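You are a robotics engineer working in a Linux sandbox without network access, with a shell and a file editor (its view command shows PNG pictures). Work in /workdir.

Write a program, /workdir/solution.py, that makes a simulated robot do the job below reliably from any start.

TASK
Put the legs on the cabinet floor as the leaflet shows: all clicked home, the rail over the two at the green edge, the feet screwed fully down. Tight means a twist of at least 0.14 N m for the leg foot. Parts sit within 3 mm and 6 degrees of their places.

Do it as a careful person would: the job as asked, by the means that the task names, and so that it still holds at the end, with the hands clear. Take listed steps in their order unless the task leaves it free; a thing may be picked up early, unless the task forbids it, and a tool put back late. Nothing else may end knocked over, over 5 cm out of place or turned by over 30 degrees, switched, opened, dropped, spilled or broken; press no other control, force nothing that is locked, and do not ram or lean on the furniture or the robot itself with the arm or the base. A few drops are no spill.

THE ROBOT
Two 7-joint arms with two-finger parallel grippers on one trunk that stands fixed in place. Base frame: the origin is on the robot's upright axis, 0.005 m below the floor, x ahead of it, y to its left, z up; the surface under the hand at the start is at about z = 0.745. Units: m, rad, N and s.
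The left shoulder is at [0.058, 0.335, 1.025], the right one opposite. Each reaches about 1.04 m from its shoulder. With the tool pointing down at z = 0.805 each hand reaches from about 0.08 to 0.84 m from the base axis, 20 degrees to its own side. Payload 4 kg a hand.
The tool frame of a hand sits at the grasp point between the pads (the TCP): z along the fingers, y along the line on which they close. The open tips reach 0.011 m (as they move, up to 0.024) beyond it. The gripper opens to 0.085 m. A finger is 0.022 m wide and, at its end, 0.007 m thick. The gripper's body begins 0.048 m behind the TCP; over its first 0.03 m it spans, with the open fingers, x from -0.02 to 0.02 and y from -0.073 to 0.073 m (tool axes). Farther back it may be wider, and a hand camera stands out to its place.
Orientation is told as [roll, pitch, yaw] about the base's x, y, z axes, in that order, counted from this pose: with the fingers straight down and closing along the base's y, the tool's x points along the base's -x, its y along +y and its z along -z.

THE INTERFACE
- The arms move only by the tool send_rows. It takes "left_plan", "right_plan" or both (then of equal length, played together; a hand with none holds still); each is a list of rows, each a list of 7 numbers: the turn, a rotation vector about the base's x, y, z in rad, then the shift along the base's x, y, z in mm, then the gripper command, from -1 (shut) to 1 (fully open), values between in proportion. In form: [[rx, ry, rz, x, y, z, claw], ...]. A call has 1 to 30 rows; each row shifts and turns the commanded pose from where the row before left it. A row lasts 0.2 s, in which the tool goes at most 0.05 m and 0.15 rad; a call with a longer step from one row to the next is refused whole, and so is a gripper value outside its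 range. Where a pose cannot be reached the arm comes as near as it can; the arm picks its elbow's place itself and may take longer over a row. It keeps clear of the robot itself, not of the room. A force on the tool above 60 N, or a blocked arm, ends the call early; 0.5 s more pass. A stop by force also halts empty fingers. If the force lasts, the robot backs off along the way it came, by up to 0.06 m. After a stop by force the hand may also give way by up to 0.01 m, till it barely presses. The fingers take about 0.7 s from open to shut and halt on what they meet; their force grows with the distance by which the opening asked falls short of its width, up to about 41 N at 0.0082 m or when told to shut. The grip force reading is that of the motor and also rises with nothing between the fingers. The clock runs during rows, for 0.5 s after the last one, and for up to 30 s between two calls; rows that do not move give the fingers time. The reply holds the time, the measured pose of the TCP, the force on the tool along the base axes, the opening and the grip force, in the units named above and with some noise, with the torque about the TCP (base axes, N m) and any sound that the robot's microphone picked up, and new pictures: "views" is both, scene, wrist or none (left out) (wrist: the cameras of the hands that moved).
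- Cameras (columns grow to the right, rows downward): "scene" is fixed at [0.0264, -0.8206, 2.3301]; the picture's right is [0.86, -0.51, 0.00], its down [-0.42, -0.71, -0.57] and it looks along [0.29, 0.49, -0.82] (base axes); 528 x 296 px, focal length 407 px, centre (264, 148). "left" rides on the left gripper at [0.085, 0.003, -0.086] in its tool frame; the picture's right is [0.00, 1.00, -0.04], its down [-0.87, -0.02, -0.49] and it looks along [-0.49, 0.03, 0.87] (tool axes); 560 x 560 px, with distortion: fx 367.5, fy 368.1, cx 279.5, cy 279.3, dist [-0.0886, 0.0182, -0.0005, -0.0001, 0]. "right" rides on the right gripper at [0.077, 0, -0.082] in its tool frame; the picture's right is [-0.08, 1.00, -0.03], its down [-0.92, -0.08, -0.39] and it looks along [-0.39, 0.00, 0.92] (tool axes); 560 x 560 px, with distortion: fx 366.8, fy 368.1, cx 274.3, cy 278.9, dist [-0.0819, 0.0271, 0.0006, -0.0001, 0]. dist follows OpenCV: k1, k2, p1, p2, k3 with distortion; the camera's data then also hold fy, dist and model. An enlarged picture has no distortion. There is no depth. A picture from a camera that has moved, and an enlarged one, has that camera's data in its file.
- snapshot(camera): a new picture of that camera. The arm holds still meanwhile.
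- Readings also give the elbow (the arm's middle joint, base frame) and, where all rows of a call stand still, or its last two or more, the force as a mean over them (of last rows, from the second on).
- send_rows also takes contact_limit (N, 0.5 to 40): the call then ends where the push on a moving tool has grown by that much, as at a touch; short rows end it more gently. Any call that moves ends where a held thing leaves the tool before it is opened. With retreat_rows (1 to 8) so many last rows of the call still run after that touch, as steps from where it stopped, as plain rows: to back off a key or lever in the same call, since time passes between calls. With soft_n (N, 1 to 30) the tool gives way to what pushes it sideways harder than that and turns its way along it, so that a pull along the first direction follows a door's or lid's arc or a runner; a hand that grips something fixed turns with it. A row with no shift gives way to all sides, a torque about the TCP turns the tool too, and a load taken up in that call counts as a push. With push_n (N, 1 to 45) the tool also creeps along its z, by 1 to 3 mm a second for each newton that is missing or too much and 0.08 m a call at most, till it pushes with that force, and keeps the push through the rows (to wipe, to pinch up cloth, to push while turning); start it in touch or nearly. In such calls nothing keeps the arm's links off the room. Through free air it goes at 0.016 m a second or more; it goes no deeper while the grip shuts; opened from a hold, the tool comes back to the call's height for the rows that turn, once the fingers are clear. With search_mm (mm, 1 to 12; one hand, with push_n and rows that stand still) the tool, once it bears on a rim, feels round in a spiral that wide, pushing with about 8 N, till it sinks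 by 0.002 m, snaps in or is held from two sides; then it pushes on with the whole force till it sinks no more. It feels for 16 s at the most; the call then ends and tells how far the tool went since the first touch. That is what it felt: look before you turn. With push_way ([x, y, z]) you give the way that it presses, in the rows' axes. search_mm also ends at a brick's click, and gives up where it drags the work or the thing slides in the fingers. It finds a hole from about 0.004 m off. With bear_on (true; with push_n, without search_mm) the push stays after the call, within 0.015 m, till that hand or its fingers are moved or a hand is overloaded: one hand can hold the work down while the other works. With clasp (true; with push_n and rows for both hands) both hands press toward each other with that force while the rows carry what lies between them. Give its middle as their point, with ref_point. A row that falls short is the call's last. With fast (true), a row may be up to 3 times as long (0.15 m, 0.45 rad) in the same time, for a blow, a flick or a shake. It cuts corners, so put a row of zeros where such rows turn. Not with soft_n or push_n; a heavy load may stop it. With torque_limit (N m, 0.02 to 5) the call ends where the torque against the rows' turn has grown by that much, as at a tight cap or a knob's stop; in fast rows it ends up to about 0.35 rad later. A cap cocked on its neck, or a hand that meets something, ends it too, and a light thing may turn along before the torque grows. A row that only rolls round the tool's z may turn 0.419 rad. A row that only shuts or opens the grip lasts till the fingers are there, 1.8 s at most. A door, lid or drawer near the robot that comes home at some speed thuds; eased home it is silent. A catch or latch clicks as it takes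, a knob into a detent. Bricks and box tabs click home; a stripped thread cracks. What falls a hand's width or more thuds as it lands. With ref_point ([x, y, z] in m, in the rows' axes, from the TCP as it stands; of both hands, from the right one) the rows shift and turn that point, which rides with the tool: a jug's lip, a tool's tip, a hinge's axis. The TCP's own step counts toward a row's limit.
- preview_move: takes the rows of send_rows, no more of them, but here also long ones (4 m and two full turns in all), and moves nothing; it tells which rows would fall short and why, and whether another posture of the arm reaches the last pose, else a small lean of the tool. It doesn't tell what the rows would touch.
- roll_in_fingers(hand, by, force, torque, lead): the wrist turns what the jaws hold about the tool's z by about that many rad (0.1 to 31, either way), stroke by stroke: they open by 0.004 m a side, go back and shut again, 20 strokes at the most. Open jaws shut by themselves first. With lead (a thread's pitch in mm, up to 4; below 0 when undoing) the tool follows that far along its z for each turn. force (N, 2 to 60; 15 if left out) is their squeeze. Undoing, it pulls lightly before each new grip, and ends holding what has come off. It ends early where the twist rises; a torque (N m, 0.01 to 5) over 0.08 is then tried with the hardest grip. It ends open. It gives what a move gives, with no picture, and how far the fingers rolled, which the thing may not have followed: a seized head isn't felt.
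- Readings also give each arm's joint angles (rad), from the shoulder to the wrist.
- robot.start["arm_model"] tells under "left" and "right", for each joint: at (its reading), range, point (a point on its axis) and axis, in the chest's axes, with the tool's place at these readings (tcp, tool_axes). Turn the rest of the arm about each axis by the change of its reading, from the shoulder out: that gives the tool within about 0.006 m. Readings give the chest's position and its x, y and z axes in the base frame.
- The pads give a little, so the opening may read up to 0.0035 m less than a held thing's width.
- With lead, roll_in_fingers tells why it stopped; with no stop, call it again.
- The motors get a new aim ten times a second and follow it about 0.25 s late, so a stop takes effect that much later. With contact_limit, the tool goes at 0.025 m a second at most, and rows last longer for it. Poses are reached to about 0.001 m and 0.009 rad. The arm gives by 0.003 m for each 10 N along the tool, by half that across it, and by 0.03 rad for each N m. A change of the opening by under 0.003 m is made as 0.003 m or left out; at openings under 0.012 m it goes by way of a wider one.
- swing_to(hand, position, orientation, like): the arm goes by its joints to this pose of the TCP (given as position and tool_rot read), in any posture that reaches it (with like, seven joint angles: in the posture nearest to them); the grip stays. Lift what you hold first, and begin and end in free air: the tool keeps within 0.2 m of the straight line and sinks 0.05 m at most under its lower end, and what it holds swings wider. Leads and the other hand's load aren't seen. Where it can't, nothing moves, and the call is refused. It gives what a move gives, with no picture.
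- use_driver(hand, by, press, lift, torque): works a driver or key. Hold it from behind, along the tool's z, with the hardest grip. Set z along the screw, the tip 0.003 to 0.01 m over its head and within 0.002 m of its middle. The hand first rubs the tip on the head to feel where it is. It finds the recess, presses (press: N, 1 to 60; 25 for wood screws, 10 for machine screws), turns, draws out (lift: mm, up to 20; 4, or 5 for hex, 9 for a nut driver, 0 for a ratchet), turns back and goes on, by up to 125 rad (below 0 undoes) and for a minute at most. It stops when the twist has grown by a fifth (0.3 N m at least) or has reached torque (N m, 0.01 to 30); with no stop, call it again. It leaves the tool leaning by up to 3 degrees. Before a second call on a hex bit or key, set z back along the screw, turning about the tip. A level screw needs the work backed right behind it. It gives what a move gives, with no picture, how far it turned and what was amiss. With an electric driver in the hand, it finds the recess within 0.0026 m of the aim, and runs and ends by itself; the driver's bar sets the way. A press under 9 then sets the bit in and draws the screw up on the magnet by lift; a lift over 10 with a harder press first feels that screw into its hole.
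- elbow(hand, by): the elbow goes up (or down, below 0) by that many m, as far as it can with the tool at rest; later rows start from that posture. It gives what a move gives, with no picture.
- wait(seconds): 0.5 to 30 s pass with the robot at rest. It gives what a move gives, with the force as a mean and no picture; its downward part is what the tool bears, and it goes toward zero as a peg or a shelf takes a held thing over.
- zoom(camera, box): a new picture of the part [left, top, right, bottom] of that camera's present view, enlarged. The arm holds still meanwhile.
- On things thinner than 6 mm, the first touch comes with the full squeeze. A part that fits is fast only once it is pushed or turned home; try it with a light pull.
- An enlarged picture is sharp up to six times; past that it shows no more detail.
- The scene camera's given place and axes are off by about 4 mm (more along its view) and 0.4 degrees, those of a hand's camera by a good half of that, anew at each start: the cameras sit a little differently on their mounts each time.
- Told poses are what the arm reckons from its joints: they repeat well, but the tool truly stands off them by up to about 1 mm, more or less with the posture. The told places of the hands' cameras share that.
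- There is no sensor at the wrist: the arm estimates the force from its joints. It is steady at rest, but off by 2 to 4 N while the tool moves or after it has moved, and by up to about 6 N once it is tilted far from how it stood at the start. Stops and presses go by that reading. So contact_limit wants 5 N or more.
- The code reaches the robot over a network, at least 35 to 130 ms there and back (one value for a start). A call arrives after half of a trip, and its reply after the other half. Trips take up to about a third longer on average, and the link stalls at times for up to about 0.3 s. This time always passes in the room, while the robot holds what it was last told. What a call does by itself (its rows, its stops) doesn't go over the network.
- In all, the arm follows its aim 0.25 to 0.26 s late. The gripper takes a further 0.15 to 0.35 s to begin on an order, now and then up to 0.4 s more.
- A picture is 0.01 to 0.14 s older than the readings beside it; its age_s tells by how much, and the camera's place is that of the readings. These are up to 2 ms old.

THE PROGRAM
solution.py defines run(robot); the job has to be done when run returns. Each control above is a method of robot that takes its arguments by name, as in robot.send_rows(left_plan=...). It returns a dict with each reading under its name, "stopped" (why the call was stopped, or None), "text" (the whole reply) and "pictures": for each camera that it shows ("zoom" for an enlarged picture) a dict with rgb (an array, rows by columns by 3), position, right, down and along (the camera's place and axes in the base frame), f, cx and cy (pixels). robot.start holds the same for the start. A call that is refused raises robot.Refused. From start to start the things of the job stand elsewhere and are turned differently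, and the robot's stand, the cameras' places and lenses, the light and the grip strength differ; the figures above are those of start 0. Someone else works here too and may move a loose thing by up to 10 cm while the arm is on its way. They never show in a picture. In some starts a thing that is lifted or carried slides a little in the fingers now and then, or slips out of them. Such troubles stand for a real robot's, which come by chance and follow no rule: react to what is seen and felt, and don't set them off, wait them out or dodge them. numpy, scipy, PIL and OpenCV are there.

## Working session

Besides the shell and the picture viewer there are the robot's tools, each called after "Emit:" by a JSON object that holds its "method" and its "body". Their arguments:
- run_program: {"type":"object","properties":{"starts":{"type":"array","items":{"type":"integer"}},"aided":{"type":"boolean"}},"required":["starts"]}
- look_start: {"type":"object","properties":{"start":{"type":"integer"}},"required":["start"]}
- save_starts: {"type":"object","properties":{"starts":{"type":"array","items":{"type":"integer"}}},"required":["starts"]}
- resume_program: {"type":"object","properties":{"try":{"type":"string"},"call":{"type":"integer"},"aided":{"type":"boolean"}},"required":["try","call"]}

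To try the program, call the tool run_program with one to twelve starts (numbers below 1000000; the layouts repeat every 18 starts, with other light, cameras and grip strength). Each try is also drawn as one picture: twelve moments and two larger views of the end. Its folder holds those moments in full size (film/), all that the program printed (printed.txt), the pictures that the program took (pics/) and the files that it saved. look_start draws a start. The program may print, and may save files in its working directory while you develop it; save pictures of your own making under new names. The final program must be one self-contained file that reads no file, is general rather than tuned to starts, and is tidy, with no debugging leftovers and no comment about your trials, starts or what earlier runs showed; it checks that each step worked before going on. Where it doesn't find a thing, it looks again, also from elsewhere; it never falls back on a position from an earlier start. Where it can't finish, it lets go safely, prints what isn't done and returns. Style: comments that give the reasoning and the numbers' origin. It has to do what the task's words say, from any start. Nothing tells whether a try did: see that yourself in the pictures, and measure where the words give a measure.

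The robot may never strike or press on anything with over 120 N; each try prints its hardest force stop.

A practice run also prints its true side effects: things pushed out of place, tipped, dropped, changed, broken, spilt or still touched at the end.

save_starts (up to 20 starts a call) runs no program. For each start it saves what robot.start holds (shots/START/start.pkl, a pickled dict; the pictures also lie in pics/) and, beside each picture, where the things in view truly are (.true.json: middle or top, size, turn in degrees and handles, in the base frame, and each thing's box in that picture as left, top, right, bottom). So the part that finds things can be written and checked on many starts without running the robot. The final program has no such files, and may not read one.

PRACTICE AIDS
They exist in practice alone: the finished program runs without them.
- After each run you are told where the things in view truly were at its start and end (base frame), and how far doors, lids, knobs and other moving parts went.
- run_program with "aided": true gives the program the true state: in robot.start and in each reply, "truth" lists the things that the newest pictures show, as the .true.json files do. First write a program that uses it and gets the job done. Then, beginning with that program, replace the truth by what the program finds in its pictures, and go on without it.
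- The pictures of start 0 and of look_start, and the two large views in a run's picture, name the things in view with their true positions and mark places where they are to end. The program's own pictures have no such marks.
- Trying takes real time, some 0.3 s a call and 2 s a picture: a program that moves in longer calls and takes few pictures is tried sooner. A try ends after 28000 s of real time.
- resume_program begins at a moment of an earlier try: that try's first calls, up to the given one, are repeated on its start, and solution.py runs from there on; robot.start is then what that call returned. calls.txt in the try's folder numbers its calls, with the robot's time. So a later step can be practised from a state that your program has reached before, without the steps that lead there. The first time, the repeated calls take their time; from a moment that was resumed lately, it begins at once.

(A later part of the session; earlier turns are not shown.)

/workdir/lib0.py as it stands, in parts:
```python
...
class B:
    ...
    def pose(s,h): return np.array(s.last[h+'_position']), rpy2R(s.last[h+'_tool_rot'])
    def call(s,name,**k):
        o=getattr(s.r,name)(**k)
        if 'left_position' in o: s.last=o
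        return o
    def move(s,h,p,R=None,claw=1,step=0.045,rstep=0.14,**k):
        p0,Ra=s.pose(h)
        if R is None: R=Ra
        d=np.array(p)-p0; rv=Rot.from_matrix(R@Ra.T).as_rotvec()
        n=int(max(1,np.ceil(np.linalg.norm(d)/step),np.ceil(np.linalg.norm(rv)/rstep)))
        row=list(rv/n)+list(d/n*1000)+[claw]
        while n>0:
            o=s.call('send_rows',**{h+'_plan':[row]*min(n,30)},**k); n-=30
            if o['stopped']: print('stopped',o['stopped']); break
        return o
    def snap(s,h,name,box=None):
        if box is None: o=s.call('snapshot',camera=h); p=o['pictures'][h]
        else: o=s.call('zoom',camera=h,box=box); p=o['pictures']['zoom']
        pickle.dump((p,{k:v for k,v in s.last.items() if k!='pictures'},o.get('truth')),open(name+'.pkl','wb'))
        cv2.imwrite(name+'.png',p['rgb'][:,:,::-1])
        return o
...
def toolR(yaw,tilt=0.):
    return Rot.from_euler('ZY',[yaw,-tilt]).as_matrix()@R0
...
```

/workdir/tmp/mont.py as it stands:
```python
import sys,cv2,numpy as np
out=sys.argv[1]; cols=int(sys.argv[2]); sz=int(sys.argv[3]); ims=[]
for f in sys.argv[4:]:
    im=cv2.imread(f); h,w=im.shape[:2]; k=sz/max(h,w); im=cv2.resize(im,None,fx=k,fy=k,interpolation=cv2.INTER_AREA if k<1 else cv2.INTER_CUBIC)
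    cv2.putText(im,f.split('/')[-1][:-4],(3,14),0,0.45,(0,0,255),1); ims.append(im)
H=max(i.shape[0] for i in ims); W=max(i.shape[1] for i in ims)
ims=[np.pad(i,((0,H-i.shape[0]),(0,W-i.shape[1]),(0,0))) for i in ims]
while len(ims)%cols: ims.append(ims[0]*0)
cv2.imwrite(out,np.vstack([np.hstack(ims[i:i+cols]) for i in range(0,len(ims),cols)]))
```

View /workdir/tmp/a.png

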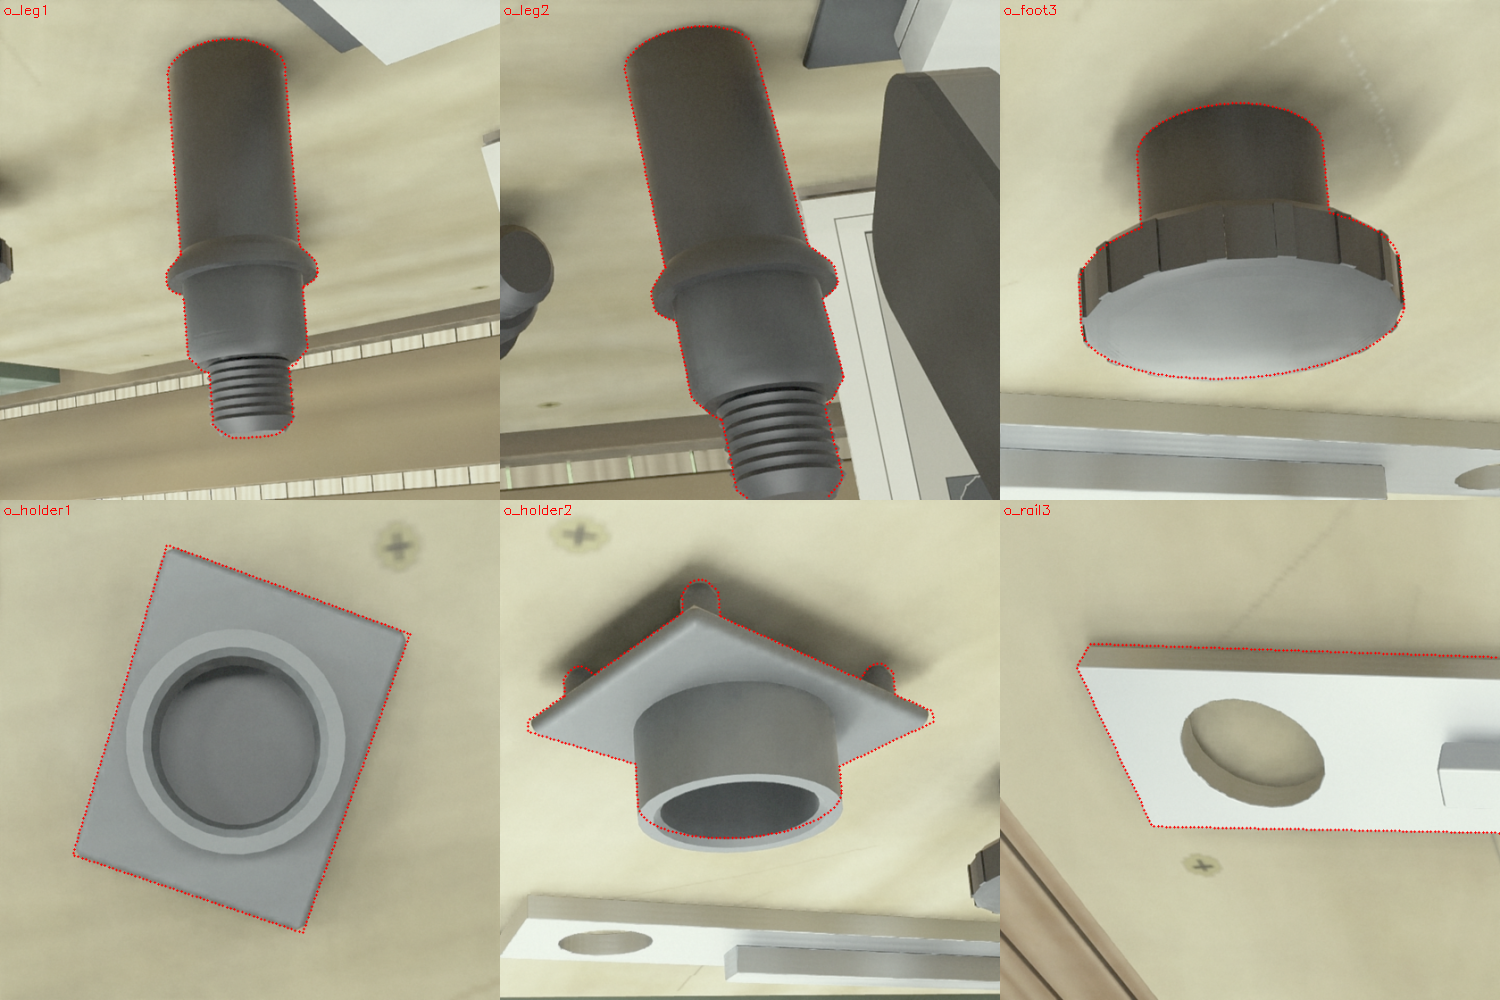

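```bash
cd /workdir; python3 tmp/geo2.py
```

```text
rim [(14.2, -0.1), (14.7, -0.07), (15.3, 0.11), (15.7, -0.43), (16.1, 0.05), (16.7, 0.68), (17.1, 0.68), (18.4, 0.28), (18.8, 0.51), (21.7, -0.45), (22.6, 0.06), (23.2, 0.06), (23.5, 0.05)]
hole 8 124 [(14.7, -0.1), (15.2, 0.08), (17.3, 0.53), (18.8, 0.39)]
hole 8 125 [(14.2, 0.07), (17.2, 0.29), (17.8, 0.48), (18.4, 0.6)]
hole 8 126 [(16.8, 0.35), (17.3, 0.2), (17.7, 0.19), (18.5, 0.2), (19.3, 0.41)]
hole 9 124 [(14.3, -0.11), (14.8, 0.06), (17.5, 0.59), (18.4, 0.54)]
hole 9 125 [(15.6, -0.04), (17.3, 0.4), (18.7, 0.51)]
hole 9 126 [(16.4, 0.33), (17.3, 0.17), (17.6, 0.13), (18.2, 0.13), (18.7, 0.16), (19.6, 0.35)]
g_railend2 rib y [(-6.4, -1.49), (-5.9, 1.16), (6.8, -0.71), (7.5, 0.64)]
g_railend2 rib x [(73.2, 0.1), (73.8, -2.23), (74.3, 2.68)]
g_railend2 plate y 0 [(-30.7, -0.08), (-29.9, -0.07), (-29.6, -0.06), (-27.9, -0.08), (-26.6, -0.08), (-26.1, 1.55), (26.9, -1.4), (27.5, 0.07), (28.2, 0.12), (29.1, 0.05)]
g_railend2 plate y 9 [(-29.7, -0.07), (-29.0, -0.07), (-28.7, -0.08), (-27.9, -0.04), (-27.7, -0.05), (-27.1, -0.07), (-26.7, -0.06), (-26.4, -0.05), (-25.3, 1.46), (-24.6, -0.05), (26.4, -1.3), (27.0, 0.08), (27.7, 0.12), (28.6, 0.04), (29.2, 0.06)]
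g_railend3 rib y [(-10.4, -0.1), (-6.9, 0.73), (-5.9, -0.12)]
g_railend3 rib x [(73.8, -1.28), (74.2, 1.53), (74.6, -0.1)]
g_railend3 plate y 0 [(-30.8, -0.05), (-30.0, -0.09), (-29.3, -0.05), (-28.9, -0.05), (-28.5, -0.07), (-27.9, -0.14), (-26.7, -0.13), (-26.4, -0.16), (-25.8, -0.11), (-24.8, 0.04), (-24.6, 0.04), (-24.0, 0.06), (-23.6, -0.11), (-22.4, 0.05), (-22.1, 0.05), (-21.7, -0.05), (-20.5, 0.09), (-19.7, 1.35), (-18.8, -0.06)]
g_railend3 plate y 9 [(-31.8, -0.16), (-31.4, 0.08), (-30.7, 0.06), (-30.3, 0.06), (-29.6, -0.08), (-27.7, -0.05), (-26.8, 0.06), (-25.9, 1.43), (-25.1, -0.06), (25.2, 0.04), (25.9, -0.9), (26.6, 0.05)]
g_rail2 rib y [(-6.5, -0.37), (-5.8, 0.46), (6.6, -0.09), (6.8, -0.09), (7.7, 0.06)]
g_rail2 rib x [(73.4, -0.4), (74.1, 0.11), (74.7, 0.3)]
g_rail2 plate y 0 [(-30.8, -0.06), (-27.5, -0.06), (-26.2, 0.49), (-7.3, -0.38), (-6.6, 0.44), (6.8, -0.08), (26.5, -0.42)]
g_rail2 plate y 9 [(-29.8, -0.06), (-26.7, -0.06), (-25.4, 0.49), (-6.9, -0.38), (-6.3, 0.45), (6.8, -0.08), (7.8, 0.04), (26.0, -0.43)]
g_foot5 rib y [(-10.2, 0.24), (0.7, -6.1), (0.9, -9.15), (1.2, -6.11)]
g_foot5 rib x []
g_foot5 plate y 0 [(-31.8, -0.05), (-30.7, -0.05), (-28.9, -0.07), (-28.6, -0.07), (-27.7, -0.06), (-26.6, -0.15), (-25.9, 0.07), (-25.6, 0.07), (-1.2, 0.3), (0.8, -0.16), (21.4, -0.52), (22.8, 0.27)]
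g_foot5 plate y 9 [(-27.5, 0.26), (-26.2, -0.15), (-6.9, -0.4), (-5.8, 0.33), (31.7, 0.21)]
thread [85.9, 88.5, 91.1, 93.5, 96.1, 98.5, 101.1]
collar [(55.6, -0.38), (56.0, 0.11), (56.4, -0.12), (56.8, -0.11), (57.2, 0.1), (57.8, 0.14), (58.6, 0.17), (59.2, -0.07), (60.6, 0.1), (61.6, 0.11), (62.4, -0.23), (62.8, 0.13), (63.4, -0.27), (64.0, 0.12)]
0.0853 0.010905324278497247
0.0552 0.01987069131380826
0.0323 0.023142475007787107
```

View /workdir/tmp/a.png

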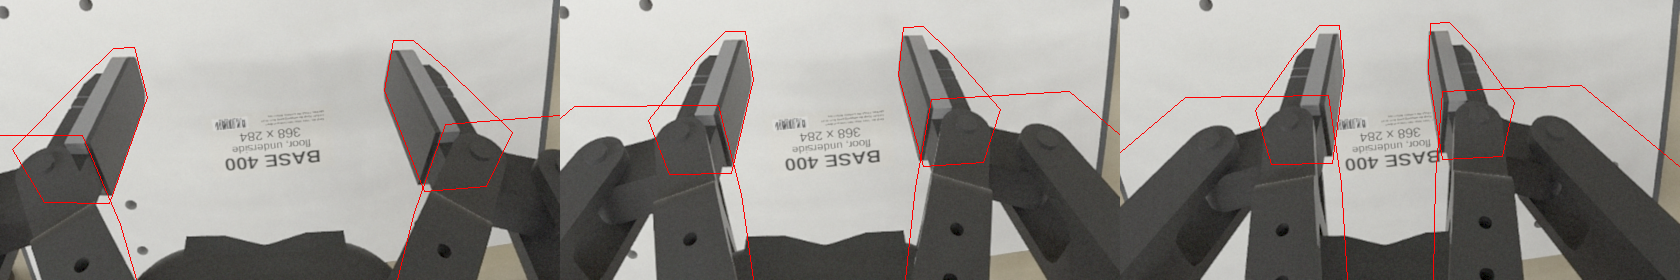

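```bash
cd /workdir; cat >> lib0.py <<'E'
def tip(g): return 0.024-0.057+np.sqrt(0.057**2-(g/2-0.0063)**2)
def cl(g): return float(np.clip(g/0.0425-1,-1,1))
STD=('time','position','tool_rot','contact_force','torque','finger_gap','grip_force','joint angles','elbow','axes','text','pictures','truth','stopped')
def rep(tag,o,h):
    print(tag,o['time'],o[h+'_position'],o[h+'_tool_rot'],'F',o[h+'_contact_force'],'T',o[h+'_torque'],'g',o[h+'_finger_gap'],o[h+'_grip_force'],o['stopped'],{k:v for k,v in o.items() if not k.endswith(STD) and 'allow a turn' not in k})
E
cat lib0.py > solution.py; cat >> solution.py <<'E'
def run(robot):
    b=B(robot); S=0.98; ZT=0.7445; ZP=0.7628
    c=np.array([0.5513,0.1498]); u=np.array([-0.0792,0.9969]); v=np.array([0.9969,0.0792]); py=np.arctan2(v[1],v[0])
    def rows(h,r,**k): return b.call('send_rows',**{h+'_plan':r},**k)
    def grip(h,cl): return rows(h,[[0]*6+[cl]])
    for h,xy,yaw,site in (('right',[0.4527,-0.1692],-23.4-90,c-u*.125*S-v*.09*S),('left',[0.474,0.431],3,c+u*.125*S-v*.09*S)):
        R=toolR(np.radians(yaw)); dz=0.014*S+0.0015+tip(0.0425)
        b.move(h,[*xy,0.87],R,claw=0.5); b.move(h,[*xy,ZT+dz],R,claw=0.5,step=0.02); rep('grip',grip(h,-1),h)
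        b.move(h,[*xy,0.88],R,claw=-1); b.snap(h,'ih_holder_'+h); R=toolR(py)
        b.move(h,[*site,0.88],R,claw=-1); rep('hover',b.move(h,[*site,ZP+dz+0.005],R,claw=-1),h); rep('hover',b.move(h,[*site,ZP+dz+0.003],R,claw=-1),h); print('want',site,ZP+dz)
        rep('touch',b.move(h,[*site,ZP+dz-0.011],R,claw=-1,step=0.002,contact_limit=6),h)
        rep('push',rows(h,[[0]*6+[-1]]*8,push_n=45),h)
        rep('open',grip(h,0.5),h); b.move(h,[*site,0.9],R,claw=0.5); b.snap(h,'in_holder_'+h)
        if h=='right':
            xy=[0.7129,-0.0681]; R=toolR(0); dz=0.062*S+0.001+tip(0.032)
            b.move(h,[0.6,-0.06,0.93],R,claw=0.3);b.move(h,[*xy,0.89],R,claw=0.3); b.move(h,[*xy,ZT+dz],R,claw=0.3,step=0.02); rep('grip leg',grip(h,-1),h)
            b.move(h,[0.70,-0.068,0.90],R,claw=-1); b.snap(h,'ih_leg')
            b.move(h,[*site,0.90],R,claw=-1); b.move(h,[*site,ZP+0.024*S+dz+0.003],R,claw=-1); print('want',site,ZP+0.024*S+dz)
            rep('touch',b.move(h,[*site,ZP+dz+0.002],R,claw=-1,step=0.002,contact_limit=6),h)
            rep('push',rows(h,[[0]*6+[-1]]*3,push_n=45,search_mm=3),h)
            rep('open',grip(h,0.5),h); b.move(h,[*site,0.96],R,claw=0.5); b.snap(h,'in_leg')
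            b.move(h,[0.45,-0.3,0.96],R)
    print([t for t in b.last['truth'] if 'leg' in t['name'] and 0<t['centre'][1]<0.3])
E
```

```text
(no output)
```

Emit:
{"method": "run_program", "body": {"starts": [0], "aided": true}}

```text
start 0: the program ran to its end; ended at 72 s after 40 calls; force stops 0; side effects: none; picture: runs/007_start0/film.png
truly, at the start (base frame, m): plinth rail middle [0.587, -0.36, 0.755], turned 177.0 degrees; knock-in leg holder middle [0.593, -0.097, 0.761], turned -74.0 degrees; knock-in leg holder middle [0.452, -0.17, 0.761], turned -23.0 degrees; knock-in leg holder middle [0.579, 0.592, 0.761], turned -55.0 degrees; knock-in leg holder middle [0.474, 0.431, 0.761], turned -87.0 degrees; cabinet leg middle [0.746, 0.481, 0.765], turned -178.0 degrees; cabinet leg middle [0.712, -0.068, 0.796], turned -75.0 degrees; cabinet leg middle [0.592, 0.467, 0.765], turned 37.0 degrees; cabinet leg middle [0.834, -0.13, 0.765], turned -23.0 degrees; leg foot middle [0.559, -0.203, 0.761], turned 117.0 degrees; leg foot middle [0.365, 0.441, 0.761], turned -82.0 degrees; leg foot middle [0.403, 0.564, 0.761], turned 22.0 degrees; leg foot middle [0.719, -0.197, 0.761], turned -176.0 degrees; cabinet floor panel middle [0.551, 0.15, 0.755], turned -86.0 degrees; leaflet middle [0.864, 0.192, 0.872], turned -81.0 degrees
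truly, at the end (base frame, m): plinth rail middle [0.587, -0.36, 0.755], turned 177.0 degrees; knock-in leg holder middle [0.593, -0.097, 0.761], turned -74.0 degrees; knock-in leg holder middle [0.472, 0.021, 0.771], turned 94.0 degrees; knock-in leg holder middle [0.453, 0.265, 0.771], turned -86.0 degrees; cabinet leg middle [0.746, 0.481, 0.765], turned -178.0 degrees; cabinet leg middle [0.472, 0.021, 0.821], turned -79.0 degrees; cabinet leg middle [0.592, 0.467, 0.765], turned 37.0 degrees; cabinet leg middle [0.834, -0.13, 0.765], turned -23.0 degrees; leg foot middle [0.559, -0.203, 0.761], turned 117.0 degrees; leg foot middle [0.365, 0.441, 0.761], turned -82.0 degrees; leg foot middle [0.403, 0.564, 0.761], turned 22.0 degrees; leg foot middle [0.719, -0.197, 0.761], turned -176.0 degrees; cabinet floor panel middle [0.551, 0.15, 0.755], turned -86.0 degrees; leaflet middle [0.864, 0.192, 0.872], turned -81.0 degrees
e commanded pose now lies on the row's line, as far along as the tool got"}
push 50.4 [0.4747, 0.0203, 0.8555] [0.011, 0.005, -0.016] F [-2.6, 2.2, 6.9] T [0.07, 0.1, 0.04] g 0.0323 40.7 None {'left_mean force': [0.44, -0.02, 0.07], 'right_mean force': [-0.68, -1.41, 8.46], 'the right tool went since the first touch': [0.001, -0.0008, 0.0001]}
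open 52.2 [0.4747, 0.0203, 0.8556] [0.011, 0.005, -0.017] F [0.2, 0.0, 0.0] T [0.0, 0.07, 0.03] g 0.064 0.1 None {'left_mean force': [0.25, -0.05, -0.1], 'right_mean force': [0.23, 0.1, 0.22]}
grip 61.3 [0.4739, 0.4303, 0.7816] [0.007, -0.002, 0.051] F [-0.8, -0.6, 0.0] T [0.13, -0.09, 0.03] g 0.0416 40.0 None {'left_mean force': [-0.7, -0.55, 0.08], 'right_mean force': [0.97, -0.13, 0.84]}
hover 65.2 [0.4535, 0.2648, 0.806] [0.0, -0.002, 0.075] F [-0.1, -0.8, 4.5] T [0.04, 0.3, 0.27] g 0.0416 40.1 None {}
hover 66.0 [0.4535, 0.2648, 0.8055] [0.0, -0.002, 0.075] F [-1.3, -1.0, 11.0] T [-0.02, 0.39, 0.25] g 0.0416 40.6 None {}
want [0.45367142 0.26493481] 0.8000245225413329
stopped stopped in row 3 (left hand): the force on the tool changed by as much as was asked; the commanded pose now lies on the row's line, as far along as the tool got
touch 67.2 [0.4536, 0.2648, 0.8041] [0.0, -0.002, 0.077] F [-0.2, -2.6, 1.9] T [0.11, 0.26, 0.28] g 0.0416 40.0 stopped in row 3 (left hand): the force on the tool changed by as much as was asked; the commanded pose now lies on the row's line, as far along as the tool got {'stopped in row 3 (left hand)': "the force on the tool changed by as much as was asked; the commanded pose now lies on the row's line, as far along as the tool got"}
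push 69.3 [0.4551, 0.265, 0.7906] [0.003, -0.007, 0.08] F [-7.3, -0.1, 44.2] T [0.05, 0.27, -0.07] g 0.0416 40.9 None {'left_mean force': [-6.15, -0.8, 30.79], 'right_mean force': [1.18, -0.34, 0.88], 'heard': 'snap'}
open 70.9 [0.4556, 0.2652, 0.7895] [0.003, -0.005, 0.08] F [0.7, -0.8, 0.1] T [0.2, 0.11, 0.07] g 0.0636 0.0 None {'left_mean force': [-0.32, -1.25, 1.12], 'right_mean force': [0.41, -1.07, 0.03]}
[{'name': 'knock-in leg holder', 'centre': [0.472, 0.021, 0.771], 'size': [0.069, 0.055, 0.033], 'yaw': 94.0, 'tilt': 0, 'foot_top_z': [0.754, 0.788]}, {'name': 'knock-in leg holder', 'centre': [0.453, 0.265, 0.771], 'size': [0.069, 0.055, 0.033], 'yaw': -86.0, 'tilt': 0, 'foot_top_z': [0.754, 0.788]}, {'name': 'cabinet leg', 'centre': [0.472, 0.021, 0.821], 'size': [0.041, 0.041, 0.103], 'yaw': -79.0, 'tilt': 0, 'foot_top_z': [0.769, 0.872]}]
```

```bash
cd /workdir; d=$(ls -d runs/*|tail -1); head -9 $d/printed.txt; python3 tmp/mont.py tmp/a.png 6 300 $d/i*.png
```

```text
grip 6.9 [0.4528, -0.169, 0.7822] [0.003, -0.002, -1.976] F [0.7, -0.6, 0.7] T [-0.02, 0.26, 0.17] g 0.0416 40.3 None {'left_mean force': [0.46, 0.03, 0.33], 'right_mean force': [0.7, -0.55, 0.67]}
hover 12.8 [0.474, 0.0202, 0.8055] [0.0, 0.0, 0.084] F [-0.5, -0.6, 1.4] T [0.2, 0.13, 0.3] g 0.0416 40.6 None {}
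hover 13.5 [0.4724, 0.0207, 0.8028] [0.0, 0.002, 0.084] F [0.4, -0.6, 0.9] T [0.19, 0.12, 0.21] g 0.0416 39.7 None {}
want [0.47307542 0.02069431] 0.8000245225413329
stopped stopped in row 6 (right hand): the force on the tool changed by as much as was asked; the commanded pose now lies on the row's line, as far along as the tool got
touch 15.2 [0.4727, 0.0213, 0.7982] [0.0, 0.002, 0.075] F [1.2, -0.3, -0.6] T [0.18, 0.1, 0.19] g 0.0416 40.1 stopped in row 6 (right hand): the force on the tool changed by as much as was asked; the commanded pose now lies on the row's line, as far along as the tool got {'stopped in row 6 (right hand)': "the force on the tool changed by as much as was asked; the commanded pose now lies on the row's line, as far along as the tool got"}
push 17.4 [0.473, 0.0212, 0.7907] [0.002, -0.003, 0.073] F [-8.5, -10.3, 43.9] T [-0.26, 0.24, 0.04] g 0.0416 40.2 None {'left_mean force': [0.44, 0.6, 0.06], 'right_mean force': [-6.63, -8.02, 30.57], 'heard': 'snap'}
open 19.4 [0.4726, 0.0208, 0.7906] [0.002, -0.002, 0.073] F [-0.2, -1.2, 1.3] T [0.17, -0.05, 0.08] g 0.0636 0.0 None {'left_mean force': [0.95, 0.62, 0.69], 'right_mean force': [-0.02, -1.07, 1.27]}
grip leg 26.8 [0.7136, -0.0685, 0.8291] [0.002, 0.002, 0.002] F [-0.5, -1.0, 0.1] T [0.23, -0.01, 0.07] g 0.0323 41.1 None {'left_mean force': [1.1, 0.7, 0.4], 'right_mean force': [-0.3, -1.03, 0.01]}
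```

View /workdir/tmp/a.png

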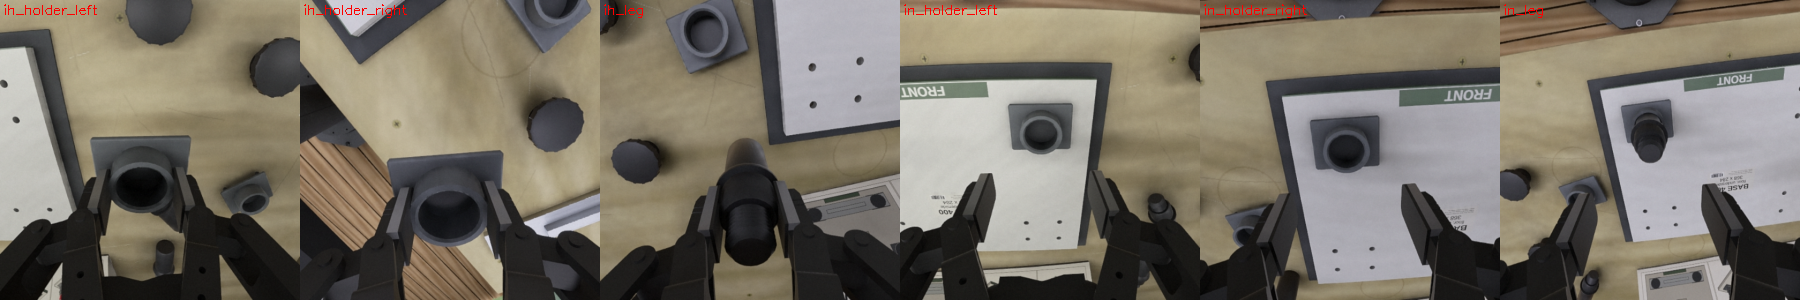

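```bash
cd /workdir; sed -i "s/'pictures','truth','stopped')/'pictures','truth','stopped','mean force','hand)')/; s/,o\['stopped'\],{k/,str(o['stopped'])[:18],{k/; s/if o\['stopped'\]: print('stopped',o\['stopped'\]); break/if o['stopped']: break/" lib0.py; cat lib0.py > solution.py; cat >> solution.py <<'E'
def run(robot):
    b=B(robot); S=0.98; ZT=0.7445; ZP=0.7628
    c=np.array([0.5513,0.1498]); u=np.array([-0.0792,0.9969]); v=np.array([0.9969,0.0792]); py=np.arctan2(v[1],v[0])
    def rows(h,r,**k): return b.call('send_rows',**{h+'_plan':r},**k)
    def grip(h,cl): return rows(h,[[0]*6+[cl]])
    def tr(n): print([(t['centre'],t['yaw'],t['tilt'],t['foot_top_z']) for t in b.call('snapshot',camera=h)['truth'] if n in t['name'] and -0.02<t['centre'][1]<0.3])
    s1=c-u*.125*S-v*.09*S; s2=c+u*.125*S-v*.09*S
    h='left'; p=b.pose(h)[0].copy()
    for d in [(0,0,0),(0,0,0),(.5,0,0),(.5,0,0),(.5,0,0),(-.5,0,0),(-.5,0,0),(0,1,0),(0,-1,0),(20,0,0),(-20,0,0),(0,0,-20),(0,0,-2),(0,0,-2),(0,0,24),(0,0,0)]:
        o=rows(h,[[0,0,0,*d,0.5]]); p+=np.array(d)/1000; print(d,np.round((o[h+'_position']-p)*1000,1),o[h+'_tool_rot'])
    # lying leg: middle (0.592,0.467), thread toward -x
    b.move(h,[0.58,0.467,0.92],toolR(0),claw=0.3); o=b.snap(h,'lie')
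    h='right'; R=toolR(0); dz=0.066*S+0.001+tip(0.032)
    b.move(h,[*s1,0.93],R,claw=0.3); b.move(h,[*s1,ZP+dz+0.003],R,claw=0.3,step=0.02); rep('grip',grip(h,-1),h)
    for f in (10,20,30,45): rep('push',rows(h,[[0]*6+[-1]]*5,push_n=f),h)
    grip(h,0.3); b.move(h,[*s1,0.96],R,claw=0.3); tr('cabinet leg')
    # foot
    xy=[0.5595,-0.2025]; dz=0.020*S+tip(0.055)
    b.move(h,[*xy,0.96],R); b.move(h,[*xy,ZT+dz],R,step=0.02,claw=0.8); rep('grip',grip(h,-1),h); b.move(h,[*xy,0.94],R,claw=-1); b.snap(h,'ih_foot')
    top=ZP+0.109*S
    b.move(h,[*s1,0.94],R,claw=-1); b.move(h,[*s1,top+dz+0.003],R,claw=-1); print('want',s1,top+dz); b.snap(h,'ih_foot2')
    rep('touch',b.move(h,[*s1,top+dz-0.02],R,claw=-1,step=0.002,contact_limit=6),h); tr('foot')
    for i in range(3):
        o=b.call('roll_in_fingers',hand=h,by=31,lead=2.5,torque=0.2); rep('roll',o,h); print(o['stopped']); tr('foot')
    b.snap(h,'in_foot')
    b.move(h,[*s1,0.98],b.pose(h)[1]); b.snap(h,'in_foot2')
E
```

```text
(no output)
```

Emit:
{"method": "resume_program", "body": {"try": "007_start0", "call": 40, "aided": true}}

```text
start 0: the program ran to its end; ended at 222 s after 47 calls; force stops 0; side effects: none; picture: runs/008_start0/film.png
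truly, at the start (base frame, m): plinth rail middle [0.587, -0.36, 0.755], turned 177.0 degrees; knock-in leg holder middle [0.593, -0.097, 0.761], turned -74.0 degrees; knock-in leg holder middle [0.452, -0.17, 0.761], turned -23.0 degrees; knock-in leg holder middle [0.579, 0.592, 0.761], turned -55.0 degrees; knock-in leg holder middle [0.474, 0.431, 0.761], turned -87.0 degrees; cabinet leg middle [0.746, 0.481, 0.765], turned -178.0 degrees; cabinet leg middle [0.712, -0.068, 0.796], turned -75.0 degrees; cabinet leg middle [0.592, 0.467, 0.765], turned 37.0 degrees; cabinet leg middle [0.834, -0.13, 0.765], turned -23.0 degrees; leg foot middle [0.559, -0.203, 0.761], turned 117.0 degrees; leg foot middle [0.365, 0.441, 0.761], turned -82.0 degrees; leg foot middle [0.403, 0.564, 0.761], turned 22.0 degrees; leg foot middle [0.719, -0.197, 0.761], turned -176.0 degrees; cabinet floor panel middle [0.551, 0.15, 0.755], turned -86.0 degrees; leaflet middle [0.864, 0.192, 0.872], turned -81.0 degrees
truly, at the end (base frame, m): plinth rail middle [0.587, -0.36, 0.755], turned 177.0 degrees; knock-in leg holder middle [0.593, -0.097, 0.761], turned -74.0 degrees; knock-in leg holder middle [0.471, 0.022, 0.771], turned 94.0 degrees; knock-in leg holder middle [0.579, 0.592, 0.761], turned -55.0 degrees; knock-in leg holder middle [0.454, 0.266, 0.771], turned -86.0 degrees; cabinet leg middle [0.746, 0.481, 0.765], turned -178.0 degrees; cabinet leg middle [0.471, 0.022, 0.82], turned -79.0 degrees; cabinet leg middle [0.592, 0.467, 0.765], turned 37.0 degrees; cabinet leg middle [0.834, -0.13, 0.765], turned -23.0 degrees; leg foot middle [0.471, 0.022, 0.869], turned 64.0 degrees; leg foot middle [0.365, 0.441, 0.761], turned -82.0 degrees; leg foot middle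 [0.403, 0.564, 0.761], turned 22.0 degrees; leg foot middle [0.719, -0.197, 0.761], turned -176.0 degrees; cabinet floor panel middle [0.551, 0.15, 0.755], turned -86.0 degrees; leaflet middle [0.864, 0.192, 0.872], turned -81.0 degrees
0.5] [0.002, 0.005, 0.082]
(0.5, 0, 0) [ 0.1  0.9 -0.5] [0.002, 0.003, 0.082]
(0.5, 0, 0) [ 0.6  0.3 -0.7] [0.002, 0.005, 0.081]
(0.5, 0, 0) [ 0.   0.3 -0.7] [0.002, 0.005, 0.081]
(-0.5, 0, 0) [ 0.5  0.3 -0.7] [0.002, 0.005, 0.081]
(-0.5, 0, 0) [ 1.   0.3 -0.7] [0.002, 0.005, 0.082]
(0, 1, 0) [ 0.1 -0.2 -0.5] [0.002, 0.005, 0.082]
(0, -1, 0) [ 0.2  0.8 -0.5] [0.002, 0.005, 0.08]
(20, 0, 0) [ 0.   0.1 -0.2] [0.0, 0.007, 0.082]
(-20, 0, 0) [ 0.3  0.9 -0.6] [0.002, 0.004, 0.082]
(0, 0, -20) [ 0.1  0.6 -0.9] [0.0, 0.005, 0.082]
(0, 0, -2) [ 0.2  0.4 -0.6] [0.002, 0.005, 0.081]
(0, 0, -2) [ 0.   0.2 -0.7] [0.002, 0.005, 0.081]
(0, 0, 24) [-0.6  0.  -0.4] [0.0, 0.003, 0.082]
(0, 0, 0) [-0.4  0.  -0.6] [0.002, 0.005, 0.082]
grip 91.4 [0.4734, 0.0204, 0.855] [0.002, 0.002, 0.0] F [1.2, -1.2, 1.5] T [0.12, 0.3, 0.13] g 0.0323 40.4 None {}
push 92.9 [0.4733, 0.0206, 0.8548] [0.0, 0.0, 0.0] F [0.6, -1.7, 9.3] T [0.0, 0.38, 0.14] g 0.0323 41.2 None {}
push 94.4 [0.4733, 0.0209, 0.8547] [-0.002, 0.0, -0.002] F [-1.1, -3.7, 21.1] T [-0.19, 0.51, 0.15] g 0.0323 40.8 None {}
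push 96.0 [0.4731, 0.021, 0.8536] [0.0, -0.004, 0.0] F [-4.7, -6.1, 29.1] T [-0.18, 0.49, 0.16] g 0.0323 40.9 None {'heard': 'snap'}
push 97.5 [0.4733, 0.0214, 0.8527] [0.0, -0.009, 0.0] F [-8.0, -10.7, 46.0] T [-0.24, 0.5, 0.22] g 0.0323 40.6 None {}
[([0.472, 0.021, 0.82], -79.0, 0, [0.768, 0.871])]
grip 108.8 [0.56, -0.2027, 0.7855] [-0.004, -0.004, 0.0] F [0.2, -1.3, -0.4] T [0.22, 0.12, 0.0] g 0.0547 40.3 None {}
want [0.47307542 0.02069431] 0.9091308684487412
touch 117.6 [0.4732, 0.0211, 0.9005] [-0.002, -0.002, 0.002] F [0.3, -1.2, 1.4] T [0.09, 0.21, 0.18] g 0.0547 40.4 stopped in row 9 ( {}
[([0.473, 0.021, 0.876], 118.0, 0, [0.859, 0.893])]
roll 183.1 [0.4734, 0.0227, 0.8943] [0.0, -0.006, 0.869] F [-0.1, -0.4, -0.1] T [0.05, 0.13, 0.07] g 0.0672 0.1 None {'fingers rolled': 17.977, 'strokes': 6}
None
[([0.472, 0.022, 0.869], 167.0, 0, [0.852, 0.886])]
roll 208.5 [0.4733, 0.0221, 0.8935] [0.002, 0.014, -2.981] F [-0.5, -0.9, 0.6] T [0.06, -0.04, 0.11] g 0.0676 0.1 the twist at the w {'fingers rolled': 1.641, 'strokes': 3}
the twist at the wrist rose to the torque asked for
[([0.472, 0.021, 0.869], 67.0, 0, [0.852, 0.886])]
roll 220.3 [0.4729, 0.0227, 0.8942] [0.0, 0.012, -3.035] F [-0.4, -1.1, -0.5] T [0.18, 0.11, 0.07] g 0.0668 0.0 the twist at the w {'fingers rolled': 0.035, 'strokes': 2}
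the twist at the wrist rose to the torque asked for
[([0.471, 0.022, 0.869], 64.0, 0, [0.852, 0.885])]
```

```bash
cd /workdir; d=$(ls -d runs/*|tail -1); head -24 $d/printed.txt; python3 tmp/mont.py tmp/a.png 6 300 $d/i*.png $d/lie.png
```

```text
(0, 0, 0) [ 0.1  0.1 -0.4] [0.002, 0.005, 0.082]
(0, 0, 0) [ 0.1  0.1 -0.5] [0.002, 0.005, 0.082]
(0.5, 0, 0) [ 0.1  0.9 -0.5] [0.002, 0.003, 0.082]
(0.5, 0, 0) [ 0.6  0.3 -0.7] [0.002, 0.005, 0.081]
(0.5, 0, 0) [ 0.   0.3 -0.7] [0.002, 0.005, 0.081]
(-0.5, 0, 0) [ 0.5  0.3 -0.7] [0.002, 0.005, 0.081]
(-0.5, 0, 0) [ 1.   0.3 -0.7] [0.002, 0.005, 0.082]
(0, 1, 0) [ 0.1 -0.2 -0.5] [0.002, 0.005, 0.082]
(0, -1, 0) [ 0.2  0.8 -0.5] [0.002, 0.005, 0.08]
(20, 0, 0) [ 0.   0.1 -0.2] [0.0, 0.007, 0.082]
(-20, 0, 0) [ 0.3  0.9 -0.6] [0.002, 0.004, 0.082]
(0, 0, -20) [ 0.1  0.6 -0.9] [0.0, 0.005, 0.082]
(0, 0, -2) [ 0.2  0.4 -0.6] [0.002, 0.005, 0.081]
(0, 0, -2) [ 0.   0.2 -0.7] [0.002, 0.005, 0.081]
(0, 0, 24) [-0.6  0.  -0.4] [0.0, 0.003, 0.082]
(0, 0, 0) [-0.4  0.  -0.6] [0.002, 0.005, 0.082]
grip 91.4 [0.4734, 0.0204, 0.855] [0.002, 0.002, 0.0] F [1.2, -1.2, 1.5] T [0.12, 0.3, 0.13] g 0.0323 40.4 None {}
push 92.9 [0.4733, 0.0206, 0.8548] [0.0, 0.0, 0.0] F [0.6, -1.7, 9.3] T [0.0, 0.38, 0.14] g 0.0323 41.2 None {}
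push 94.4 [0.4733, 0.0209, 0.8547] [-0.002, 0.0, -0.002] F [-1.1, -3.7, 21.1] T [-0.19, 0.51, 0.15] g 0.0323 40.8 None {}
push 96.0 [0.4731, 0.021, 0.8536] [0.0, -0.004, 0.0] F [-4.7, -6.1, 29.1] T [-0.18, 0.49, 0.16] g 0.0323 40.9 None {'heard': 'snap'}
push 97.5 [0.4733, 0.0214, 0.8527] [0.0, -0.009, 0.0] F [-8.0, -10.7, 46.0] T [-0.24, 0.5, 0.22] g 0.0323 40.6 None {}
[([0.472, 0.021, 0.82], -79.0, 0, [0.768, 0.871])]
grip 108.8 [0.56, -0.2027, 0.7855] [-0.004, -0.004, 0.0] F [0.2, -1.3, -0.4] T [0.22, 0.12, 0.0] g 0.0547 40.3 None {}
want [0.47307542 0.02069431] 0.9091308684487412
```

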